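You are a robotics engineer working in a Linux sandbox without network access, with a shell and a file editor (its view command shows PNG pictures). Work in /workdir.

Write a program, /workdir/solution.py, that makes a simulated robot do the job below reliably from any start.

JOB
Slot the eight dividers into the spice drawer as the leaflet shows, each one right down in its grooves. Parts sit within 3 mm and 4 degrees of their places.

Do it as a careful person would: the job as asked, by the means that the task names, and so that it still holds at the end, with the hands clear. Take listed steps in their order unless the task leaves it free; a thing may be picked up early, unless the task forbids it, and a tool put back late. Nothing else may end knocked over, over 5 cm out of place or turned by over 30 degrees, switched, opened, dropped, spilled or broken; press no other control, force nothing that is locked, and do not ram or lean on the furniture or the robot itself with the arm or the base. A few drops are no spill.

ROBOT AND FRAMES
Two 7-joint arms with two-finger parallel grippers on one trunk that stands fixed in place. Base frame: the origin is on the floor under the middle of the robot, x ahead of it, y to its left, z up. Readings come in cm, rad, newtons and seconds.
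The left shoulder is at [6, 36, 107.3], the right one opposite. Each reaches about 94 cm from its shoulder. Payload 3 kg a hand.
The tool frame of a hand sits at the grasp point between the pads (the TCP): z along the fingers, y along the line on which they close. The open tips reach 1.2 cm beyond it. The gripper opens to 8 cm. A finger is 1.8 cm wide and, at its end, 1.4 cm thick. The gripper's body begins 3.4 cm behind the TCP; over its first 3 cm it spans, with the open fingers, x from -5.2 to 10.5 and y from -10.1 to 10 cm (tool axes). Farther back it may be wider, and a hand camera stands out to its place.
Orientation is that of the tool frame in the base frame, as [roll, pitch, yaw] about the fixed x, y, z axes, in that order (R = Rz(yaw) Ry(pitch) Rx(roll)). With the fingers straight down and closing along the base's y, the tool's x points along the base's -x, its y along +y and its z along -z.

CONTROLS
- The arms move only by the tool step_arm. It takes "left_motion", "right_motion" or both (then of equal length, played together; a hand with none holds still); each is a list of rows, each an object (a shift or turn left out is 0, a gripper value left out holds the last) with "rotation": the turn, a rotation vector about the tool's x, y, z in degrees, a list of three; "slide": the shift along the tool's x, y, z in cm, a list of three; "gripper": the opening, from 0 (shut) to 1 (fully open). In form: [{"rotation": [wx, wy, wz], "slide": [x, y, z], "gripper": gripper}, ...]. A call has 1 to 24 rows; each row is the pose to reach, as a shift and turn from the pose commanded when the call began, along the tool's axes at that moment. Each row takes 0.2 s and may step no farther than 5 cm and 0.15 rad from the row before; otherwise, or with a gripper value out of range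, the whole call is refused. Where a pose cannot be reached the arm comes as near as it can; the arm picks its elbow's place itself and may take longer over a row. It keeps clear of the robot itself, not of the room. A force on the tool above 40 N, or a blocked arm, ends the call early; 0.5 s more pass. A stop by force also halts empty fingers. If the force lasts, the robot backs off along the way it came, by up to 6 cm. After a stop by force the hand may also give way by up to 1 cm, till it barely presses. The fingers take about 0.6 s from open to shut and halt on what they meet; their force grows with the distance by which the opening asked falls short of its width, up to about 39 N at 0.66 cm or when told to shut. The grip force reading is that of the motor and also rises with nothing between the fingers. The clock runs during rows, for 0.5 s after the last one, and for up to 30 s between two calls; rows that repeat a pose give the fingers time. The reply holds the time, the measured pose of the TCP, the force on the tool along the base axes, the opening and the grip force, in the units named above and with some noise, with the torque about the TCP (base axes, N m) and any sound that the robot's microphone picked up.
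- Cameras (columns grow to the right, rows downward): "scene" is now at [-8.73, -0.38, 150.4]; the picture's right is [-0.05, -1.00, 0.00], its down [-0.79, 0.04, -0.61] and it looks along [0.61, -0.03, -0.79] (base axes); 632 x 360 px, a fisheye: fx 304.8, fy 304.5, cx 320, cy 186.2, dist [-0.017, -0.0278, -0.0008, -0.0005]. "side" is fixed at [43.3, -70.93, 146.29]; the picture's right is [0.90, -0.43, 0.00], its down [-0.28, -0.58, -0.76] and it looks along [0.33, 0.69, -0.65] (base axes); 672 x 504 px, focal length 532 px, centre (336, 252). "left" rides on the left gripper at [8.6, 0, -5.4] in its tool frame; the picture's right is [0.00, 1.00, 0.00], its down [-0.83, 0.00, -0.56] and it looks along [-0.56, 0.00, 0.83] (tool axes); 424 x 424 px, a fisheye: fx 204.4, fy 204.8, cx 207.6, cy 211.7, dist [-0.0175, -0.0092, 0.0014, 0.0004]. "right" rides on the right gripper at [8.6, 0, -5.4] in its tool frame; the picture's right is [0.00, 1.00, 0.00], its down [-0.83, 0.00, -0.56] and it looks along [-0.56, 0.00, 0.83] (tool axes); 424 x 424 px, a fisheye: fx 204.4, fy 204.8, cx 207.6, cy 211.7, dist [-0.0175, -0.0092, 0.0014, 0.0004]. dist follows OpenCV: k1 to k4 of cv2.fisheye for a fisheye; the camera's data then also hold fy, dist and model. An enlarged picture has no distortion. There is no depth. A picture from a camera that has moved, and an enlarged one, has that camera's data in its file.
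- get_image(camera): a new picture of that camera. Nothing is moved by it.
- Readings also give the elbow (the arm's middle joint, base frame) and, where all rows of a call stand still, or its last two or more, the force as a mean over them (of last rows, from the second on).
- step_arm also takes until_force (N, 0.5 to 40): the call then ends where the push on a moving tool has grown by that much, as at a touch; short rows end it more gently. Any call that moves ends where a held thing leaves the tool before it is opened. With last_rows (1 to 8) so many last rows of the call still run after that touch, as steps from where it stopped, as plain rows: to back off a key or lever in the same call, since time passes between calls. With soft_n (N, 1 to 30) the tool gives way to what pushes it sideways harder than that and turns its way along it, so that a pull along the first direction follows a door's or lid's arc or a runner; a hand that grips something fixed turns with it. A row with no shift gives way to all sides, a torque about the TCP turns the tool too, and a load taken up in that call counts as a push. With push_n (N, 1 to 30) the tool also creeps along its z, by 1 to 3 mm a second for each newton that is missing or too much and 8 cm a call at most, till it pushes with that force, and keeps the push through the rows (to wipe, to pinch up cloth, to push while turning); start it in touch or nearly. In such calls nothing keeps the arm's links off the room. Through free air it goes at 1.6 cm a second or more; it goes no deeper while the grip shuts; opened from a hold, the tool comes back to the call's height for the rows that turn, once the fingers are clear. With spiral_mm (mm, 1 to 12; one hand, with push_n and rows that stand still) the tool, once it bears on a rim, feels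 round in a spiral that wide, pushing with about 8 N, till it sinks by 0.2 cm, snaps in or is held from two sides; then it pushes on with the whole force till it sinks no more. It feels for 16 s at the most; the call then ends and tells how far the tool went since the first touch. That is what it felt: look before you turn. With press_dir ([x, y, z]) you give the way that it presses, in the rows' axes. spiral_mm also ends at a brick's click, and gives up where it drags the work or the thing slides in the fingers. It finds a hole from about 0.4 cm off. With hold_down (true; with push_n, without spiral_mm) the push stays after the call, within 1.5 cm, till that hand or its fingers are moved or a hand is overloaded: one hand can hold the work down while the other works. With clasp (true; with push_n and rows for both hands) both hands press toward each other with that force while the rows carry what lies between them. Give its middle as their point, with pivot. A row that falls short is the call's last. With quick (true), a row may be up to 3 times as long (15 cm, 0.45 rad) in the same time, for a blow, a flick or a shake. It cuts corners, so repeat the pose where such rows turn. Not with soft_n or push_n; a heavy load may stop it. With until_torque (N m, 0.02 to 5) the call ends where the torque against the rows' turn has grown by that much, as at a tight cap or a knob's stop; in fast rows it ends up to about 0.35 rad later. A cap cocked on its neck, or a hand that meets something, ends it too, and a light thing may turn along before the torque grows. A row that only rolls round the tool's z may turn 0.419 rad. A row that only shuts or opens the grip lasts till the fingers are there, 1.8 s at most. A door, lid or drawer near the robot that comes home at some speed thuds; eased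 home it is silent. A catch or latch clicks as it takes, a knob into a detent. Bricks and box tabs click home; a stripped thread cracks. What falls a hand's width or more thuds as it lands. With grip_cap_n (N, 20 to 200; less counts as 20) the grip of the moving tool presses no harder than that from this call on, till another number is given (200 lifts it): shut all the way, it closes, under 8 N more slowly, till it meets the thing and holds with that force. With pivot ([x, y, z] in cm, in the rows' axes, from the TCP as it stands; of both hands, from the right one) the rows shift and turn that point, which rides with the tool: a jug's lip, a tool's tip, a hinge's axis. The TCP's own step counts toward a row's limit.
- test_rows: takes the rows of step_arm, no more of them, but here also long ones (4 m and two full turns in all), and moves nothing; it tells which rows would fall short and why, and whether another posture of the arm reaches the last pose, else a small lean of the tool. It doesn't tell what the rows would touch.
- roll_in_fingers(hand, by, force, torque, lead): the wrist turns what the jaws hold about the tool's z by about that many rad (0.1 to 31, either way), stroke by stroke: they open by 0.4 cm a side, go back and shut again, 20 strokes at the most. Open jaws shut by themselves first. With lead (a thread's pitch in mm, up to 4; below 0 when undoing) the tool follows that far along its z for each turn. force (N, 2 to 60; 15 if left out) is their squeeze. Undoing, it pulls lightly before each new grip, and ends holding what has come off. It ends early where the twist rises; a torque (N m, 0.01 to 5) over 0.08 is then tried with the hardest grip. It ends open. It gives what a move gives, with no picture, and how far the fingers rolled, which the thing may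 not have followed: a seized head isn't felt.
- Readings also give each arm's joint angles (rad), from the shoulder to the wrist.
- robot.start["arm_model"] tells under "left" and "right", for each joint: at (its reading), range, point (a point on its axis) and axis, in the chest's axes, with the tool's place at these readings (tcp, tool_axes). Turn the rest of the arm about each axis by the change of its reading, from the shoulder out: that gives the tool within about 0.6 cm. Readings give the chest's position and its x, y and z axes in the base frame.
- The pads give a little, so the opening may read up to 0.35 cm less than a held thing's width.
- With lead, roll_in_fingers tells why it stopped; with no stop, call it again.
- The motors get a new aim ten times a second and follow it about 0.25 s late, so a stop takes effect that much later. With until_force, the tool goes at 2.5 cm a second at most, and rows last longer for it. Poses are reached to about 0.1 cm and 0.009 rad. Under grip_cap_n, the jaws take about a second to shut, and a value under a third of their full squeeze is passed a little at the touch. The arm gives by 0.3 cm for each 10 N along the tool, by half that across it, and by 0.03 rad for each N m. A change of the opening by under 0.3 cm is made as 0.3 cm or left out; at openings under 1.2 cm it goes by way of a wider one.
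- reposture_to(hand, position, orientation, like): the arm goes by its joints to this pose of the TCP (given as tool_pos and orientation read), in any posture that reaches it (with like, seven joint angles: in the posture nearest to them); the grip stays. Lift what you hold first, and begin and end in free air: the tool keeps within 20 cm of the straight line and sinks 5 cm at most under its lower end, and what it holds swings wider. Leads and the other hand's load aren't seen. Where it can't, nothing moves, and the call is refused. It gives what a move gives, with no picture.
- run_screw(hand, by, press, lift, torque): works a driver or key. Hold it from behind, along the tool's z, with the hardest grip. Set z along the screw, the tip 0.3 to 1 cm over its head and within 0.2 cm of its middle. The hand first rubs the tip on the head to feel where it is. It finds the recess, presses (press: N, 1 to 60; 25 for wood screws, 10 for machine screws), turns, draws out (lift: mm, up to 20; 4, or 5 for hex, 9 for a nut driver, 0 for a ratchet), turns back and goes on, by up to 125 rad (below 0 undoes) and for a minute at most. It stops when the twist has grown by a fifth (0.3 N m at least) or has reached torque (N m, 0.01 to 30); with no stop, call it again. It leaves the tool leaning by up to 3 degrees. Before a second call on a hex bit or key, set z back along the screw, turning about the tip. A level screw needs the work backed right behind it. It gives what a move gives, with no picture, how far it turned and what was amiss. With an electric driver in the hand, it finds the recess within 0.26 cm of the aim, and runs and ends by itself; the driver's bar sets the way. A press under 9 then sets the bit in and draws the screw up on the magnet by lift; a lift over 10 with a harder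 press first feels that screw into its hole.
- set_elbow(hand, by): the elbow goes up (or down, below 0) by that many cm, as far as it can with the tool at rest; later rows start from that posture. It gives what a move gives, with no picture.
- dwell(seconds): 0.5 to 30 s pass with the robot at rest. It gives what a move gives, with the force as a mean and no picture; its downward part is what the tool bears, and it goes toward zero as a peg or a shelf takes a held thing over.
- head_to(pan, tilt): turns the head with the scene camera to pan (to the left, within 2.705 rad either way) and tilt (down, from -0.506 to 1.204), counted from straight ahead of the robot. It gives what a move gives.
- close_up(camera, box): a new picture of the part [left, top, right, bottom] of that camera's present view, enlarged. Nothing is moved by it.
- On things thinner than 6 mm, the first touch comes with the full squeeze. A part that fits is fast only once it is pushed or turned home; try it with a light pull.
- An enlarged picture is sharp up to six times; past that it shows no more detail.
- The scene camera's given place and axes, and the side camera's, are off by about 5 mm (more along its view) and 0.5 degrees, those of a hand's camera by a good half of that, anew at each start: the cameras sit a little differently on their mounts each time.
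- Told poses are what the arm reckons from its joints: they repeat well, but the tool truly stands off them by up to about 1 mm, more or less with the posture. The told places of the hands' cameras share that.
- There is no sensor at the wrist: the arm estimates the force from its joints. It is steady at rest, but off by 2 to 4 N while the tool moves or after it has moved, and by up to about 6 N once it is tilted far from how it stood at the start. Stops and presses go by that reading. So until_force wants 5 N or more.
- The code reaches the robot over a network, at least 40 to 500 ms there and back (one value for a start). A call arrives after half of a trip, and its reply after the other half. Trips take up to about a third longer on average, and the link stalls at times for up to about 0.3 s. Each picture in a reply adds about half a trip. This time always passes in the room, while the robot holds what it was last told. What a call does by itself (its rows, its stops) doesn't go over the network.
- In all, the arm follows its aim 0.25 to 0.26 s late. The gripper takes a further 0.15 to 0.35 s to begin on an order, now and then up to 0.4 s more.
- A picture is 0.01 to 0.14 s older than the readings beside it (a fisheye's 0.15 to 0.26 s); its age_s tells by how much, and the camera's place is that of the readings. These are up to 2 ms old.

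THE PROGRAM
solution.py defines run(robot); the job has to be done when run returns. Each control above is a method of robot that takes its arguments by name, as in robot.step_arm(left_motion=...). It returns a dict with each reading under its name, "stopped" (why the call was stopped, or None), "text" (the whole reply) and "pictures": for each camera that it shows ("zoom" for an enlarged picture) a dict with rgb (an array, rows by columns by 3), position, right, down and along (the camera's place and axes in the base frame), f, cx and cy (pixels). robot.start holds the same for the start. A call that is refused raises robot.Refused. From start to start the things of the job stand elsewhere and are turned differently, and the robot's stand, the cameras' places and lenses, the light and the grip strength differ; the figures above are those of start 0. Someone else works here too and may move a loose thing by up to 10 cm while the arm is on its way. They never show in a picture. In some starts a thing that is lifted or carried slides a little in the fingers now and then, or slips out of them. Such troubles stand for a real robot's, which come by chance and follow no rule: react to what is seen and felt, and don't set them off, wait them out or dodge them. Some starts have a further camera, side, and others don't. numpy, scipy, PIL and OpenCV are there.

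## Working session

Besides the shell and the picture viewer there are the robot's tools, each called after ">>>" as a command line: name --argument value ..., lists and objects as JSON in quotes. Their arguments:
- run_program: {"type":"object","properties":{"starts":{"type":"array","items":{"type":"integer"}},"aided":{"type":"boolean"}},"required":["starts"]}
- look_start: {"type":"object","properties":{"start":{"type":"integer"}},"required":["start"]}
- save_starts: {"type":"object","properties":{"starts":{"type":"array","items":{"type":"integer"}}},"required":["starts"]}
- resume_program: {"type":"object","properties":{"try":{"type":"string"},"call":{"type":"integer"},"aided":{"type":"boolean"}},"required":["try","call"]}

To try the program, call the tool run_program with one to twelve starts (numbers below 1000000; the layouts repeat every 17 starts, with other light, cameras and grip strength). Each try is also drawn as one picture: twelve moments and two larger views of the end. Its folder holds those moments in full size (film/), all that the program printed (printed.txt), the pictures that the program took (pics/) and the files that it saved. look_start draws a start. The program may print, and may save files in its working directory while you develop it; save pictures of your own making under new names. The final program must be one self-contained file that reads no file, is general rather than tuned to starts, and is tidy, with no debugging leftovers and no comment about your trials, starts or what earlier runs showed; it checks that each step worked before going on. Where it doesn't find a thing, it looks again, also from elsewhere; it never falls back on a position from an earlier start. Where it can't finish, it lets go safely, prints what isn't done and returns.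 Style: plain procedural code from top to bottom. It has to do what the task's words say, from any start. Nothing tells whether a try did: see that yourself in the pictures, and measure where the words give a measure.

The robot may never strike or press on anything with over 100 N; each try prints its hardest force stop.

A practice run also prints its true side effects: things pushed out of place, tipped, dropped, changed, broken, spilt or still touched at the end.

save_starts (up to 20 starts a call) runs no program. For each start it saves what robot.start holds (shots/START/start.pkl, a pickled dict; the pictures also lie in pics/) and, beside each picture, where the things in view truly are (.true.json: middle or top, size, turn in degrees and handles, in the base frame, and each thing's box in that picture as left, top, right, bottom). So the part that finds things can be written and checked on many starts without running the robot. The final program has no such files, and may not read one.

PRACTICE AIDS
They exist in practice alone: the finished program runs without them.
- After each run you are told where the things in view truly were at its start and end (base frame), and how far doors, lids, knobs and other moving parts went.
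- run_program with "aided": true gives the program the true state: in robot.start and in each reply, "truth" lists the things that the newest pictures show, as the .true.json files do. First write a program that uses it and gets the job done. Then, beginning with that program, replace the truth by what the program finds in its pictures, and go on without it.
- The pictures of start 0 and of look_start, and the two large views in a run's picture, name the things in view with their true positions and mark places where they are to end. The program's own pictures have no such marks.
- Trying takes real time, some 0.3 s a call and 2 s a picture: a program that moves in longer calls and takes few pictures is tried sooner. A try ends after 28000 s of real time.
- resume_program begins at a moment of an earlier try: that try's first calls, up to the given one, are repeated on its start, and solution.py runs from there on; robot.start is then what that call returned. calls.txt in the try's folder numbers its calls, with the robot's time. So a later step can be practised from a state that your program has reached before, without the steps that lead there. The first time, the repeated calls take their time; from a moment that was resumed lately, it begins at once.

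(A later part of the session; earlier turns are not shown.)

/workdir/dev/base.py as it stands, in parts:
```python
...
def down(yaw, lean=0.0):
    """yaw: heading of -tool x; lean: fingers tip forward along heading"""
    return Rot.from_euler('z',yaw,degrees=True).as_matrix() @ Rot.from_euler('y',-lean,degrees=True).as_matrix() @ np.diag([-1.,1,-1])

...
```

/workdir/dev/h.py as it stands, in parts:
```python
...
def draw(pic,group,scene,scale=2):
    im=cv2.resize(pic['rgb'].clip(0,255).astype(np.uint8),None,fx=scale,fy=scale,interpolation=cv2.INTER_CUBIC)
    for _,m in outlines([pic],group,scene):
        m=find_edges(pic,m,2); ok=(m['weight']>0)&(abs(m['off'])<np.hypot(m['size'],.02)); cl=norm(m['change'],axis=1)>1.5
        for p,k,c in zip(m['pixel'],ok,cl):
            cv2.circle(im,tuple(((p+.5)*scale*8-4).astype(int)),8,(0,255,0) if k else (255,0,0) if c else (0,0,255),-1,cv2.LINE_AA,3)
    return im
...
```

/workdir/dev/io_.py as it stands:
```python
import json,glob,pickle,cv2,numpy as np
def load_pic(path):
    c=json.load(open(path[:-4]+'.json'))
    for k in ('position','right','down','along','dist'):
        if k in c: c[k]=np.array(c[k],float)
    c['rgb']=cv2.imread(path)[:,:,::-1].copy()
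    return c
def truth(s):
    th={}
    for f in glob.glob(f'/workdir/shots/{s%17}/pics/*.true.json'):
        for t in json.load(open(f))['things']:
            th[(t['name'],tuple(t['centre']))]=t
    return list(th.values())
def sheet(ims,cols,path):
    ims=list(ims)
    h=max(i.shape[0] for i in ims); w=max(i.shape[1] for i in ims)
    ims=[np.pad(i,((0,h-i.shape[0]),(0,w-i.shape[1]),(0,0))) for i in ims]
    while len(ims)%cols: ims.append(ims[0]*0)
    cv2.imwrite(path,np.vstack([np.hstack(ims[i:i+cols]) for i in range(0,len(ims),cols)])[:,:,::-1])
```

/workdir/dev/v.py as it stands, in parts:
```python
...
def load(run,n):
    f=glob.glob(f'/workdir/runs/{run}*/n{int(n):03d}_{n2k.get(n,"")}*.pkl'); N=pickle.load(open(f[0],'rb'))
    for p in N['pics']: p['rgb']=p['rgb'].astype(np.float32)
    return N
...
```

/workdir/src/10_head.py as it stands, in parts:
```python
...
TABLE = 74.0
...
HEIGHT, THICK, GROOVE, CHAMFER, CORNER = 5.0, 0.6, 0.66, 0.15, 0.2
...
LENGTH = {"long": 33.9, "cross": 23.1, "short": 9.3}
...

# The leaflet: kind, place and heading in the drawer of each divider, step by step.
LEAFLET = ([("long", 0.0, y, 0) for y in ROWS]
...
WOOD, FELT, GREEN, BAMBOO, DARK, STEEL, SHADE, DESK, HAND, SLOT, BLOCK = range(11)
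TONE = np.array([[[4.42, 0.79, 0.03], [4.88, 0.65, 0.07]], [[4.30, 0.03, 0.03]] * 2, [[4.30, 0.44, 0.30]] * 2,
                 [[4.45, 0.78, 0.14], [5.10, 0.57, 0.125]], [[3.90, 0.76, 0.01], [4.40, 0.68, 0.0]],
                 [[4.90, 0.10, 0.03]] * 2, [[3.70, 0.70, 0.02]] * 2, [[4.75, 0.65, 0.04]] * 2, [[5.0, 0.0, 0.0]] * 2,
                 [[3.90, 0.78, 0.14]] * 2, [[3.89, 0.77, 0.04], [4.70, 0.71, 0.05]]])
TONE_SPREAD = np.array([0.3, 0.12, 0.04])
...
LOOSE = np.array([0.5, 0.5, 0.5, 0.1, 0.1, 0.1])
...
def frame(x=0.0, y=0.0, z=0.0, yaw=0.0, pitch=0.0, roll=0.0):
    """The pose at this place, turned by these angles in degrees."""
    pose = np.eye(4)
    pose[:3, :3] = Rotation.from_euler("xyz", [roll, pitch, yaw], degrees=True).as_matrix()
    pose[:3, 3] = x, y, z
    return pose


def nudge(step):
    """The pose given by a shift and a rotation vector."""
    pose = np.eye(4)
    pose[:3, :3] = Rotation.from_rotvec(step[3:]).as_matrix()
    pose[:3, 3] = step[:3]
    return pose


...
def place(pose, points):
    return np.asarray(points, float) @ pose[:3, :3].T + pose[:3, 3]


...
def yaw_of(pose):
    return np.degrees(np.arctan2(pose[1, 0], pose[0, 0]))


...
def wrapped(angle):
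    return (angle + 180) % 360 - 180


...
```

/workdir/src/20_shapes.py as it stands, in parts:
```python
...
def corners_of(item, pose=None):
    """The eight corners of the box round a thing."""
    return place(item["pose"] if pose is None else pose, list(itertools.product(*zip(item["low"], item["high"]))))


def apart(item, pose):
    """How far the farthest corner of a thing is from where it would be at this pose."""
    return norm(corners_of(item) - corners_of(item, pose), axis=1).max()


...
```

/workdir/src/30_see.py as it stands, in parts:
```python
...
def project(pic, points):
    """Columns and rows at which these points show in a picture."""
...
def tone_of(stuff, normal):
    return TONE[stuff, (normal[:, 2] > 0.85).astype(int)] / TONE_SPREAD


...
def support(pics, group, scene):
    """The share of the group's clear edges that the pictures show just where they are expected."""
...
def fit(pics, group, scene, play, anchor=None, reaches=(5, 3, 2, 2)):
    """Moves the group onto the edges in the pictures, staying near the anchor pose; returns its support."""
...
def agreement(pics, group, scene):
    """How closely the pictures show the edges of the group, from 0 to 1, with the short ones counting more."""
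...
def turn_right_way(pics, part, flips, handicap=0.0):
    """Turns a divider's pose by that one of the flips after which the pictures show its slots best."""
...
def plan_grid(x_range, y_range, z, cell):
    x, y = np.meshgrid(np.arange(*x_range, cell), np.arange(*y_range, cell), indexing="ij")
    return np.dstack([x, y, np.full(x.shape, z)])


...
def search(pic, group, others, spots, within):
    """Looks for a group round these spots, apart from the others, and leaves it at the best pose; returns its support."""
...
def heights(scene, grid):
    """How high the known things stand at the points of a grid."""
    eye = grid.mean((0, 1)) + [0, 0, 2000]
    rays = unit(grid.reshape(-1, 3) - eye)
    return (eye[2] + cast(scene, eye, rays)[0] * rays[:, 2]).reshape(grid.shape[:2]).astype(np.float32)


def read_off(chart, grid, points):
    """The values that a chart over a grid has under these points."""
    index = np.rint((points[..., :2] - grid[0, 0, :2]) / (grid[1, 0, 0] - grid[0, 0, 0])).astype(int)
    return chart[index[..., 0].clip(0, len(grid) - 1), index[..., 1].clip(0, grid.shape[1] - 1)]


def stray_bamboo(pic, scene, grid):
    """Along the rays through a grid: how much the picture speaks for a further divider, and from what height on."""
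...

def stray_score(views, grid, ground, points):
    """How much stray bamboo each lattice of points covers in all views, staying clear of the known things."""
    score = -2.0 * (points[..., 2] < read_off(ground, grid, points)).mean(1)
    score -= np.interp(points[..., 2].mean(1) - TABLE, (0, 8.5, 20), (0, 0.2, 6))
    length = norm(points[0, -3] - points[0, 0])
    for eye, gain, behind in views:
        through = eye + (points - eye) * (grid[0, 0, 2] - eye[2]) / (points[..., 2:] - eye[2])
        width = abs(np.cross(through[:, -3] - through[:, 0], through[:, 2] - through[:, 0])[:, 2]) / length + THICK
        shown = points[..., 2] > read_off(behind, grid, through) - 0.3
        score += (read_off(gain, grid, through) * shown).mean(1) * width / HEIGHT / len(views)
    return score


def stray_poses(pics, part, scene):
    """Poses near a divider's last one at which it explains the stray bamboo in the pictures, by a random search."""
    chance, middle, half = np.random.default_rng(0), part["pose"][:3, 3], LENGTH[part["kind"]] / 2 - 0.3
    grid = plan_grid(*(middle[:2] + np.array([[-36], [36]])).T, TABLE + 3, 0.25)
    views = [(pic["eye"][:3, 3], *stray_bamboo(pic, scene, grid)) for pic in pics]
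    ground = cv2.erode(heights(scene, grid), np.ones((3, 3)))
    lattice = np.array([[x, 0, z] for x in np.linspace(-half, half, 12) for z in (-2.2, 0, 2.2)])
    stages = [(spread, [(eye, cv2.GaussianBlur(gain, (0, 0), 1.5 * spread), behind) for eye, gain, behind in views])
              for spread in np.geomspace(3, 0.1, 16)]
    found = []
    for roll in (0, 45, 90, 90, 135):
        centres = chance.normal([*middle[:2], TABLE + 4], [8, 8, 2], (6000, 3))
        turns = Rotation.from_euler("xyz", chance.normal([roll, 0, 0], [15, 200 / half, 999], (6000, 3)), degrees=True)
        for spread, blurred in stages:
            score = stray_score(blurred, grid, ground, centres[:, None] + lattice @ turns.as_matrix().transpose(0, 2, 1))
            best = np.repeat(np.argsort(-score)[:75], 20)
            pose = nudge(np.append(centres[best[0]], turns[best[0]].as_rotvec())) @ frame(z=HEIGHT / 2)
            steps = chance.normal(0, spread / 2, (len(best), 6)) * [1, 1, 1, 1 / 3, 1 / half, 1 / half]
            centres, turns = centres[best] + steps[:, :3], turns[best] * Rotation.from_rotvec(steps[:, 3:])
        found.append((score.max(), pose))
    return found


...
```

View /workdir/view/a.png

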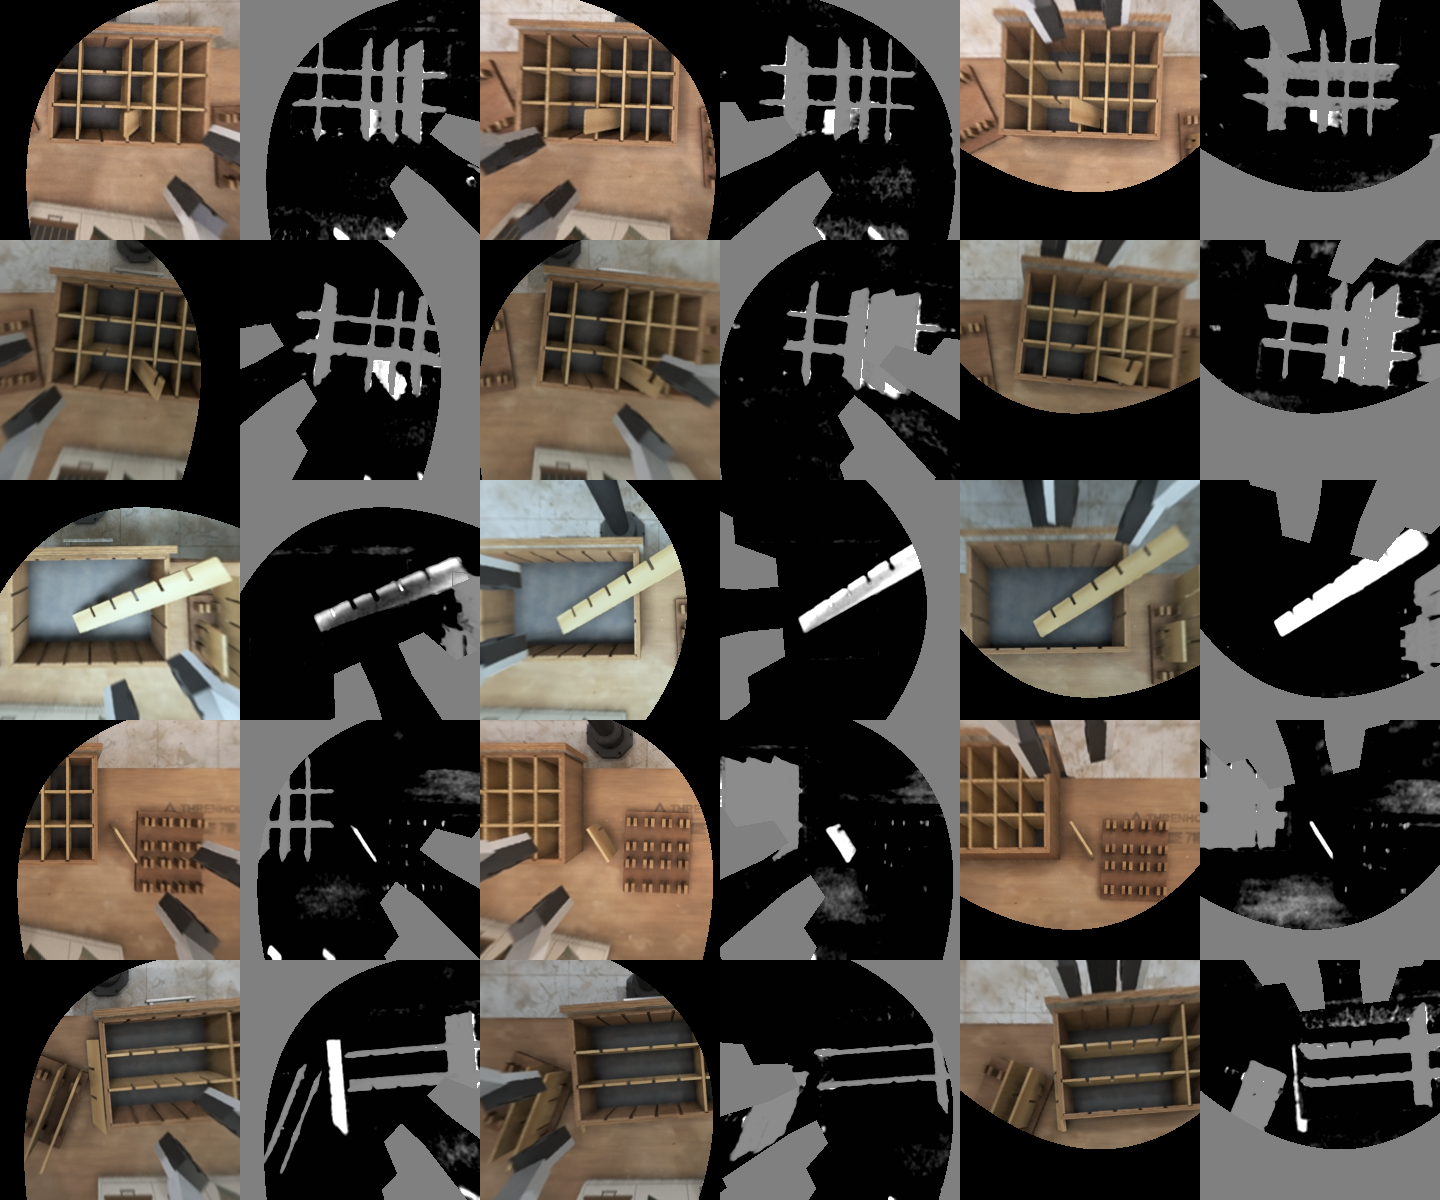

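```bash
cd /workdir; python3 - <<'E'
p='src/30_see.py'; s=open(p).read()
old=s[s.index("def stray_poses("):]
new='''def stray_poses(pics, part, scene, chance):
    """Poses near a divider's last one at which it explains the stray bamboo in the pictures, by a random search."""
    middle, half = part["pose"][:2, 3], LENGTH[part["kind"]] / 2 - 0.3
    grid = plan_grid(*(middle + np.array([[-36], [36]])).T, TABLE + 3, 0.25)
    views = [(pic["eye"][:3, 3], *stray_bamboo(pic, scene, grid)) for pic in pics]
    ground = cv2.erode(heights(scene, grid), np.ones((3, 3)))
    lattice = np.array([[x, 0, z] for x in np.linspace(-half, half, 12) for z in (-2.2, 0, 2.2)])
    stages = [(spread, [(eye, cv2.GaussianBlur(gain, (0, 0), 1.5 * spread), behind) for eye, gain, behind in views])
              for spread in np.geomspace(2, 0.1, 14)]
    likely = cv2.GaussianBlur(np.mean([gain.clip(0.1) - 0.099 for _, gain, _ in views], axis=0), (0, 0), 8)
    likely = (likely * np.exp(-(norm(grid[..., :2] - middle, axis=2) / 16) ** 2)).ravel() ** 2
    found = []
    for roll, spot in zip((0, 45, 90, 135) * 4, chance.choice(grid.reshape(-1, 3), 16, p=likely / likely.sum())):
        centres = chance.normal(spot, [1 + half / 4, 1 + half / 4, 2], (4000, 3))
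        turns = Rotation.from_euler("xyz", chance.normal([roll, 0, 0], [15, 200 / half, 999], (4000, 3)), degrees=True)
        for spread, blurred in stages:
            score = stray_score(blurred, grid, ground, centres[:, None] + lattice @ turns.as_matrix().transpose(0, 2, 1))
            best = np.repeat(np.argsort(-score)[:40], 20)
            pose = nudge(np.append(centres[best[0]], turns[best[0]].as_rotvec())) @ frame(z=HEIGHT / 2)
            steps = chance.normal(0, spread / 2, (len(best), 6)) * [1, 1, 1, 1 / 3, 1 / half, 1 / half]
            centres, turns = centres[best] + steps[:, :3], turns[best] * Rotation.from_rotvec(steps[:, 3:])
        found.append((score.max(), pose))
    return found


def fit_loose(pics, part, scene, chance):
    """Finds how a divider lies that has fallen near its last pose; returns its support."""
    flips = [frame(yaw=turn) @ frame(z=-HEIGHT / 2, roll=roll) @ frame(z=HEIGHT / 2)
             for turn in (0, 180) for roll in (0, 180)]
    tried = []
    for score, part["pose"] in stray_poses(pics, part, scene, chance):
        fit(pics, [part], scene + [part], LOOSE, reaches=(6, 4, 3))
        turn_right_way(pics, part, flips)
        share = fit(pics, [part], scene + [part], LOOSE, reaches=(3, 2, 2))
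        tried.append((share + score, share, part["pose"]))
    _, share, part["pose"] = max(tried, key=lambda trial: trial[0])
    return share


'''
s=s.replace(old,new)
open(p,'w').write(s)
E
cat > dev/lset.py <<'E'
# the set of loose cases with their truth
from h import *
def cases(pats,every=False,most=2):
    fs=sorted(sum([glob.glob(f'/workdir/runs/{a}*loose.pkl' if '/' in a else f'/workdir/runs/{a}*/*loose.pkl') for a in pats],[]))
    last=None; k=0
    for f in fs:
        N=pickle.load(open(f,'rb'))
        for p in N['pics']: p['rgb']=p['rgb'].astype(np.float32)
        part=N['group'][0]; scene=N['scene']
        T=[t for p in N['pics'] for t in p['truth'] or [] if t['name'].startswith(part['kind'])]
        T=[t for t in T if all(norm(place(o['pose'],[0,0,-2.5])-t['centre'])>0.9 for o in scene if o['kind']==part['kind']) and t['centre'][2]>70]
        if not T: continue
        t=T[0]
        k=k+1 if last is not None and norm(np.array(t['centre'])-last)<0.2 else 0
        last=np.array(t['centre'])
        if k<most: yield f.split('/')[-2]+'/'+f[-14:-10],N['pics'],part,scene,t
def judge(part,t,pose=None):
    pose=part['pose'] if pose is None else pose
    c=place(pose,[0,0,-2.5]); tilt=np.degrees(np.arccos(np.clip(pose[2,2],-1,1))); err=norm(c-t['centre'])
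    dy=abs(wrapped(yaw_of(pose)+180-t['yaw']))
    near=err<0.45 and min(abs(tilt-t['tilt']),abs(180-tilt-t['tilt']))<6 and min(dy,180-dy)<6
    return near, near and abs(tilt-t['tilt'])<6 and (dy<6 or part['kind']!='short'), err, tilt
E
cat > dev/tl2.py <<'E'
# dump all candidates with features
from lset import *
import sys, multiprocessing as mp
flips = [frame(yaw=turn) @ frame(z=-HEIGHT / 2, roll=roll) @ frame(z=HEIGHT / 2) for turn in (0, 180) for roll in (0, 180)]
def one(c):
    name,pics,part,scene,t=c; out=[]; t0=time.time()
    for score,part['pose'] in stray_poses(pics,part,scene,np.random.default_rng(1)):
        p0=part['pose']
        fit(pics,[part],scene+[part],LOOSE,reaches=(6,4,3)); turn_right_way(pics,part,flips)
        share=fit(pics,[part],scene+[part],LOOSE,reaches=(3,2,2))
        out.append((score,share,agreement(pics,[part],scene+[part]),part['pose'],judge(part,t),judge(part,t,p0)[2]))
    return name,part['kind'],t,out,time.time()-t0
if __name__=='__main__':
    R=mp.Pool(2).map(one,list(cases(sys.argv[1:])),1); pickle.dump(R,open('/tmp/R.pkl','wb'))
    bad=0
    for name,kind,t,out,dt in R:
        b=max(out,key=lambda o:o[0]+o[1]); good=[o for o in out if o[4][0]]
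        bad+=not b[4][1]
        if not b[4][1] or b[1]<0.65: print(name,kind,'chosen',b[4][:2],'score %.2f share %.2f agr %.2f err %.1f'%(*b[:3],b[4][2]),'| good',len(good),[np.round(g[:3],2).tolist() for g in good[:1]],'t%.0f'%dt)
    print(bad,'of',len(R))
E
cd dev; export OMP_NUM_THREADS=1; time python3 tl2.py 016 017 018
```

```text
017_start4/n095 short chosen (np.False_, np.False_) score 0.14 share 0.81 agr 0.61 err 24.6 | good 0 [] t4
017_start4/n098 short chosen (np.False_, np.False_) score 0.27 share 0.48 agr 0.25 err 1.4 | good 0 [] t4
018_start11/n105 short chosen (np.True_, np.True_) score 0.31 share 0.64 agr 0.38 err 0.1 | good 13 [[0.31, 0.63, 0.38]] t4
018_start11/n108 short chosen (np.True_, np.True_) score 0.32 share 0.61 agr 0.34 err 0.1 | good 10 [[0.31, 0.61, 0.34]] t4
018_start12/n064 cross chosen (np.False_, np.False_) score 0.25 share 0.44 agr 0.28 err 0.6 | good 4 [[0.22, 0.29, 0.24]] t4
018_start12/n067 cross chosen (np.True_, True) score 0.27 share 0.34 agr 0.32 err 0.1 | good 14 [[0.24, 0.34, 0.31]] t4
018_start6/n103 short chosen (np.False_, np.False_) score 0.38 share 0.46 agr 0.38 err 1.1 | good 11 [[0.32, 0.23, 0.26]] t4
018_start6/n106 short chosen (np.True_, np.True_) score 0.40 share 0.42 agr 0.30 err 0.1 | good 14 [[0.39, 0.42, 0.3]] t4
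018_start8/n031 long chosen (np.False_, np.False_) score 1.00 share 0.77 agr 0.65 err 5.5 | good 4 [[0.52, 0.87, 0.72]] t5
018_start8/n034 long chosen (np.False_, np.False_) score 1.21 share 0.74 agr 0.64 err 5.4 | good 7 [[0.79, 0.86, 0.73]] t5
018_start8/n071 cross chosen (np.False_, np.False_) score 0.52 share 0.73 agr 0.45 err 1.2 | good 0 [] t4
018_start8/n074 cross chosen (np.False_, np.False_) score 0.49 share 0.69 agr 0.47 err 1.2 | good 3 [[0.46, 0.58, 0.43]] t4
018_start9/n107 short chosen (np.True_, np.True_) score 0.34 share 0.56 agr 0.40 err 0.1 | good 16 [[0.33, 0.51, 0.28]] t4
018_start9/n110 short chosen (np.True_, np.True_) score 0.33 share 0.58 agr 0.39 err 0.1 | good 16 [[0.33, 0.58, 0.39]] t4
8 of 86
real	3m7.369s
user	6m4.226s
sys	0m5.859s
```

```bash
cd /workdir; python3 - <<'E'
p='src/30_see.py'; s=open(p).read()
old=s[s.index("def stray_score("):]
new='''def stray_score(views, grid, ground, part, centres, turns):
    """How much stray bamboo a divider covers in all views at each of these places, low down and clear of the ground."""
    half = LENGTH[part["kind"]] / 2 - 0.3
    lattice = np.array([[x, 0, z] for x in np.linspace(-half, half, 12) for z in (-2.2, 0, 2.2)])
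    points = centres[:, None] + lattice @ turns.transpose(0, 2, 1)
    score = -2.0 * (points[..., 2] < read_off(ground, grid, points)).mean(1)
    score -= np.interp(centres[:, 2] - TABLE, (0, 8.5, 20), (0, 0.2, 6))
    for eye, gain, behind in views:
        through = eye + (points - eye) * (grid[0, 0, 2] - eye[2]) / (points[..., 2:] - eye[2])
        area = abs(np.cross(through[:, -3] - through[:, 0], through[:, 2] - through[:, 0])[:, 2])
        shown = points[..., 2] > read_off(behind, grid, through) - 0.3
        score += (read_off(gain, grid, through) * shown).mean(1) * (area / 2 / half + THICK) / HEIGHT / len(views)
    return score


def stray_pose(views, grid, ground, part, roll, spot, chance):
    """A pose near a spot at which a divider explains the stray bamboo, by a random search that narrows down."""
    half = LENGTH[part["kind"]] / 2
    centres = chance.normal(spot, [1 + half / 4, 1 + half / 4, 2], (4000, 3))
    turns = Rotation.from_euler("xyz", chance.normal([roll, 0, 0], [15, 200 / half, 999], (4000, 3)), degrees=True)
    for spread in np.geomspace(2, 0.1, 14):
        blurred = [(eye, cv2.GaussianBlur(gain, (0, 0), 1.5 * spread), behind) for eye, gain, behind in views]
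        best = np.repeat(np.argsort(-stray_score(blurred, grid, ground, part, centres, turns.as_matrix()))[:40], 20)
        steps = chance.normal(0, spread / 2, (len(best), 6)) * [1, 1, 1, 1 / 3, 1 / half, 1 / half]
        centres, turns = centres[best] + steps[:, :3], turns[best] * Rotation.from_rotvec(steps[:, 3:])
    return nudge(np.append(centres[0], turns[0].as_rotvec())) @ frame(z=HEIGHT / 2)


def fit_loose(pics, part, scene, chance):
    """Finds how a divider lies that has fallen near its last pose; returns its support."""
    last, tried = part["pose"][:2, 3], []
    grid = plan_grid(*(last + np.array([[-36], [36]])).T, TABLE + 3, 0.25)
    views = [(pic["eye"][:3, 3], *stray_bamboo(pic, scene, grid)) for pic in pics]
    ground = cv2.erode(heights(scene, grid), np.ones((3, 3)))
    likely = cv2.GaussianBlur(np.mean([gain.clip(0.1) - 0.099 for _, gain, _ in views], axis=0), (0, 0), 8)
    likely = (likely * np.exp(-(norm(grid[..., :2] - last, axis=2) / 16) ** 2)).ravel() ** 2
    for roll, spot in zip((0, 45, 90, 135) * 4, chance.choice(grid.reshape(-1, 3), 16, p=likely / likely.sum())):
        part["pose"] = stray_pose(views, grid, ground, part, roll, spot, chance)
        fit(pics, [part], scene + [part], LOOSE, reaches=(6, 4, 3))
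        turn_right_way(pics, part, FLIPS)
        share = fit(pics, [part], scene + [part], LOOSE, reaches=(3, 2, 2))
        share *= all(norm(centre_of(part) - centre_of(item)) > 1 for item in scene if item["kind"] == part["kind"])
        score = stray_score(views, grid, ground, part, centre_of(part)[None], part["pose"][None, :3, :3])[0]
        tried.append((share + score, share, part["pose"]))
    _, share, part["pose"] = max(tried, key=lambda trial: trial[0])
    return share


'''
s=s.replace(old,new)
open(p,'w').write(s)
p='src/20_shapes.py'; s=open(p).read()
s=s.replace('''def apart(item''','''def centre_of(item):
    return corners_of(item).mean(0)


def apart(item''')
open(p,'w').write(s)
p='src/10_head.py'; s=open(p).read()
s=s.replace('''# The leaflet: kind''','''# The four ways round in which a divider has the same outline but for its slots.
FLIPS = [np.array([[x, 0, 0, 0], [0, x * z, 0, 0], [0, 0, z, (z - 1) * HEIGHT / 2], [0, 0, 0, 1]])
         for z in (1, -1) for x in (1, -1)]

# The leaflet: kind''')
open(p,'w').write(s)
E
cat > dev/tl3.py <<'E'
from lset import *
import sys, multiprocessing as mp
def one(c):
    name,pics,part,scene,t=c; t0=time.time()
    share=fit_loose(pics,part,scene,np.random.default_rng(1))
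    return name,part['kind'],share,judge(part,t),time.time()-t0,part['pose']
if __name__=='__main__':
    R=mp.Pool(2).map(one,list(cases(sys.argv[1:])),1); pickle.dump(R,open('/tmp/R.pkl','wb'))
    for name,kind,share,j,dt,_ in R:
        if not j[1] or share<0.6: print(name,kind,'near' if j[0] else 'FAR','right' if j[1] else 'WRONG','share %.2f err %.1f t%.0f'%(share,j[2],dt))
    print(sum(not r[3][1] for r in R),'of',len(R))
E
cd dev; export OMP_NUM_THREADS=1; time python3 tl3.py 016 017 018
```

```text
017_start4/n095 short FAR WRONG share 0.52 err 0.5 t4
017_start4/n098 short FAR WRONG share 0.49 err 1.4 t4
018_start12/n064 cross near right share 0.31 err 0.4 t5
018_start12/n067 cross near right share 0.34 err 0.1 t5
018_start6/n103 short near right share 0.25 err 0.2 t4
018_start6/n106 short near right share 0.42 err 0.1 t5
018_start8/n071 cross FAR WRONG share 0.74 err 1.2 t5
018_start8/n074 cross FAR WRONG share 0.69 err 1.2 t5
018_start9/n107 short near right share 0.56 err 0.1 t5
018_start9/n110 short near right share 0.58 err 0.1 t5
4 of 86
real	3m19.440s
user	6m27.407s
sys	0m5.930s
```

```bash
cd /workdir/dev; export OMP_NUM_THREADS=1; cat > vr.py <<'E'
from lset import *
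import sys
R={r[0]:r for r in pickle.load(open('/tmp/R.pkl','rb'))}; ims=[]
for a in sys.argv[1:]:
    for name,pics,part,scene,t in cases([a+'_']):
        part['pose']=R[name][5]
        for p in pics:
            im=draw(p,[part],scene+[part],2.5); u,v=(project(p,np.array(t['centre']))*2.5).astype(int).clip(160,1060-160); ims.append(im[v-160:v+160,u-160:u+160])
sheet(ims,6,'/workdir/view/a.png')
E
python3 vr.py 017_start4/n095 017_start4/n098 018_start12/n064 018_start12/n067 018_start6/n103 018_start6/n106
python3 - <<'E'
from lset import *
for n in (22,25,28,31):
    N=pickle.load(open(glob.glob(f'/workdir/runs/017_start8/n0{n}_loose.pkl')[0],'rb'))
    for p in N['pics']: p['rgb']=p['rgb'].astype(np.float32)
    print(fit_loose(N['pics'],N['group'][0],N['scene'],np.random.default_rng(1)),centre_of(N['group'][0]))
E
```

```text
0.0847457627118644 [87.28628172 61.45921323 75.17759026]
0.5166051660516605 [73.33760214 40.51461808 77.3789224 ]
0.1875 [38.91675964 39.64085719 76.48836039]
0.23076923076923078 [38.40682941 45.21836248 75.60866407]
```

View /workdir/view/a.png

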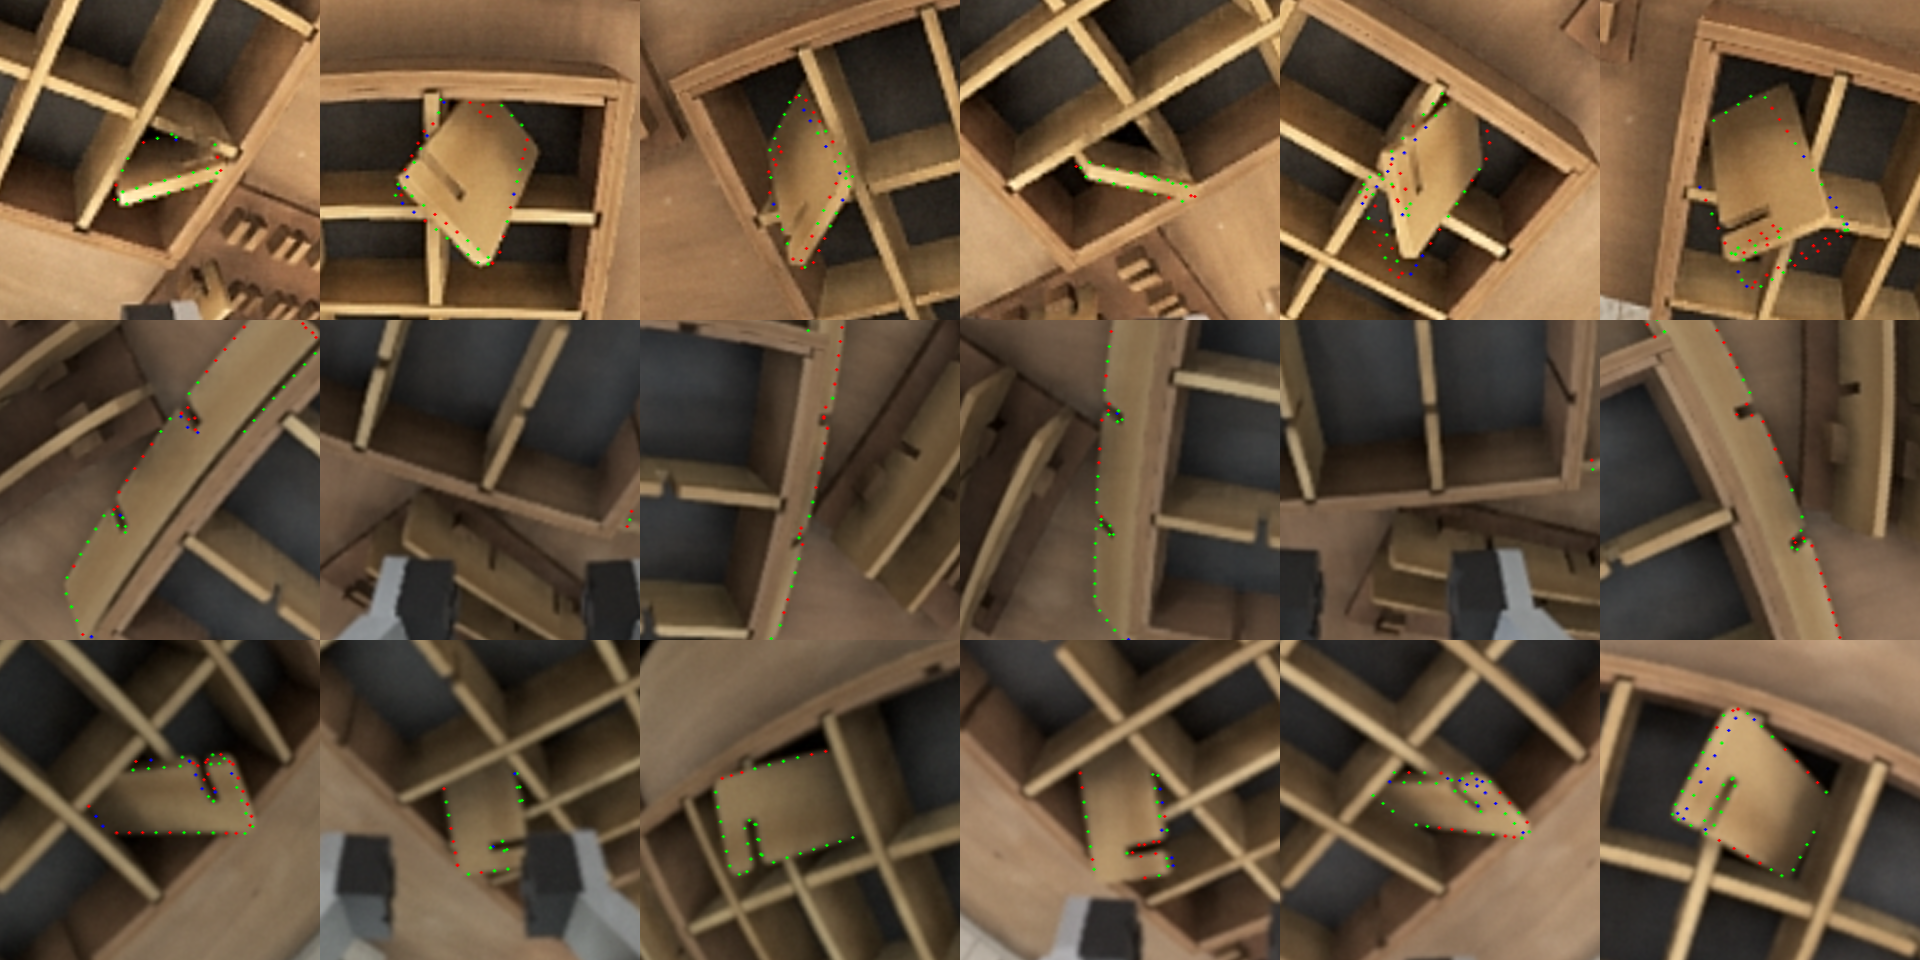

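```bash
cd /workdir; python3 - <<'E'
p='src/30_see.py'; s=open(p).read()
s=s.replace('''    return TONE[stuff, (normal[:, 2] > 0.85).astype(int)] / TONE_SPREAD
''','''    level = np.where(stuff == BAMBOO, normal[:, 2].clip(0), normal[:, 2] > 0.85)[:, None]
    return (TONE[stuff, 0] * (1 - level) + TONE[stuff, 1] * level) / TONE_SPREAD
''')
old=s[s.index("        fit(pics, [part], scene + [part], LOOSE, reaches=(6, 4, 3))"):]
new='''        tried.append(refine([part["pose"]], (6, 4, 3, 2)))
    tried.sort(key=lambda trial: -trial[0])
    tried = [refine([pose @ flip], (4, 3, 2, 2)) for _, _, pose in tried[:3] for flip in FLIPS]
    _, share, part["pose"] = max(tried, key=lambda trial: trial[0])
    return share


'''
s=s.replace(old,new)
s=s.replace('''    for roll, spot in zip((0, 45, 90, 135) * 4, chance.choice(grid.reshape(-1, 3), 16, p=likely / likely.sum())):
        part["pose"] = stray_pose(views, grid, ground, part, roll, spot, chance)
        tried.append(refine([part["pose"]], (6, 4, 3, 2)))
    tried.sort(key=lambda trial: -trial[0])
    tried = [refine([pose @ flip], (4, 3, 2, 2)) for _, _, pose in tried[:3] for flip in FLIPS]
    _, share, part["pose"] = max(tried, key=lambda trial: trial[0])
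    return share
''','''    spots = chance.choice(grid.reshape(-1, 3), 16, p=likely / likely.sum())
    poses = [stray_pose(views, grid, ground, part, roll, spot, chance) for roll, spot in zip((0, 45, 90, 135) * 4, spots)]
    for _ in range(2):
        for part["pose"] in poses:
            fit(pics, [part], scene + [part], LOOSE, reaches=(6, 4, 3, 2, 2))
            score = stray_score(views, grid, ground, part, centre_of(part)[None], part["pose"][None, :3, :3])[0]
            score -= any(norm(centre_of(part) - centre_of(item)) < 1 for item in scene if item["kind"] == part["kind"])
            tried.append((agreement(pics, [part], scene + [part]) + score, part["pose"]))
        tried.sort(key=lambda trial: -trial[0])
        poses = [pose @ flip for _, pose in tried[:4] for flip in FLIPS]
    part["pose"] = tried[0][1]
    return tried[0][0]
''').replace('''fallen near its last pose; returns its support."""''','''fallen near its last pose; returns how well edges and colours bear it out."""''')
open(p,'w').write(s)
E
cd dev; export OMP_NUM_THREADS=1; sed -i 's/share<0.6/share<0.8/' tl3.py; time python3 tl3.py 016 017 018; python3 - <<'E'
from lset import *
for n in (22,25,28,31):
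    N=pickle.load(open(glob.glob(f'/workdir/runs/017_start8/n0{n}_loose.pkl')[0],'rb'))
    for p in N['pics']: p['rgb']=p['rgb'].astype(np.float32)
    print(fit_loose(N['pics'],N['group'][0],N['scene'],np.random.default_rng(1)),centre_of(N['group'][0]))
E
```

```text
017_start10/n059 cross near right share 0.72 err 0.1 t6
017_start4/n095 short near right share 0.60 err 0.1 t6
017_start4/n098 short FAR WRONG share 0.50 err 1.1 t6
017_start6/n024 long FAR WRONG share 0.58 err 5.5 t7
017_start6/n027 long FAR WRONG share 0.60 err 5.5 t7
017_start9/n095 short near right share 0.79 err 0.2 t5
018_start0/n099 short near right share 0.60 err 0.2 t5
018_start0/n102 short near right share 0.65 err 0.2 t5
018_start11/n105 short near right share 0.77 err 0.1 t5
018_start11/n108 short near right share 0.73 err 0.1 t5
018_start6/n106 short near WRONG share 0.82 err 0.1 t5
018_start8/n071 cross FAR WRONG share 0.83 err 1.2 t5
018_start9/n107 short near WRONG share 0.81 err 0.1 t4
018_start9/n110 short near WRONG share 0.77 err 0.1 t4
7 of 86
-0.008176711025167739 [87.42834815 65.81677293 75.06652048]
0.2699109924759357 [73.57058963 40.52516103 77.37042748]
0.008067809614214883 [89.54868845 67.06092314 76.55268674]
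0.01884265822518734 [83.36665164 68.57669949 75.1171363 ]
real	4m22.889s
user	8m33.285s
sys	0m5.903s
```

```bash
cd /workdir; ls; wc -l src/*.py; cat build.sh; cat dev/tail_drop.py
```

```text
__pycache__
build.sh
dev
pics
runs
shots
solution.py
src
start0
view
  124 src/10_head.py
  100 src/20_shapes.py
  362 src/30_see.py
  158 src/40_robot.py
  182 src/50_plan.py
  453 src/60_job.py
 1379 total
#!/bin/bash
# build.sh dev|final
cd /workdir
if [ "$1" = final ]; then cat src/*.py | grep -v '# DBG$' | python3 -c "import sys,re; sys.stdout.write(re.sub(r'\n{4,}','\n\n\n',sys.stdin.read()).rstrip()+'\n')" > solution.py
else cat src/*.py > solution.py; [ -n "$2" ] && cat "$2" >> solution.py; fi
python3 -m py_compile solution.py && wc -l solution.py


# injects a drop into the first carry of chosen dividers
_rng = np.random.default_rng()
_insert, _rows_to, _plan = insert, rows_to, {"seen": [], "drop": None}
FIRST = None
def rows_to(job, hand, goal, pace):
    rows, last = _rows_to(job, hand, goal, pace)
    if _plan["drop"] is not None:
        t = np.interp(_plan["drop"], [x * x * (3 - 2 * x) for x in np.linspace(0, 1, 50)], np.linspace(0, 1, 50))
        k = int(np.clip(t * len(rows), 1, len(rows) - 1)); _plan["drop"] = None
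        rows = rows[:k + 3]; rows[k] = dict(rows[k], gripper=0.2)
        job["now"] = job["robot"].step_arm(**{hand + "_motion": rows})
        set_grip(job, hand, 0)
        log('DROPPED at', say(tool(job, hand) @ DOWN))
        raise Trouble("injected drop")
    return rows, last
def insert(job, goal):
    part = job["held"]["part"]
    if not any(p is part for p in _plan["seen"]):
        _plan["seen"].append(part)
        if len(_plan["seen"]) > _plan["first"]: _plan["drop"] = _rng.uniform(0, 1)
    _insert(job, goal)
_run = run
def run(robot):
    import traceback, builtins
    global print
    print = log
    _plan["first"] = FIRST if FIRST is not None else int(_rng.choice([0, 2, 4, 6]))
    try:
        _run(robot)
    except Exception:
        log(traceback.format_exc()); builtins.print('FAILED', traceback.format_exc()[-200:])
```

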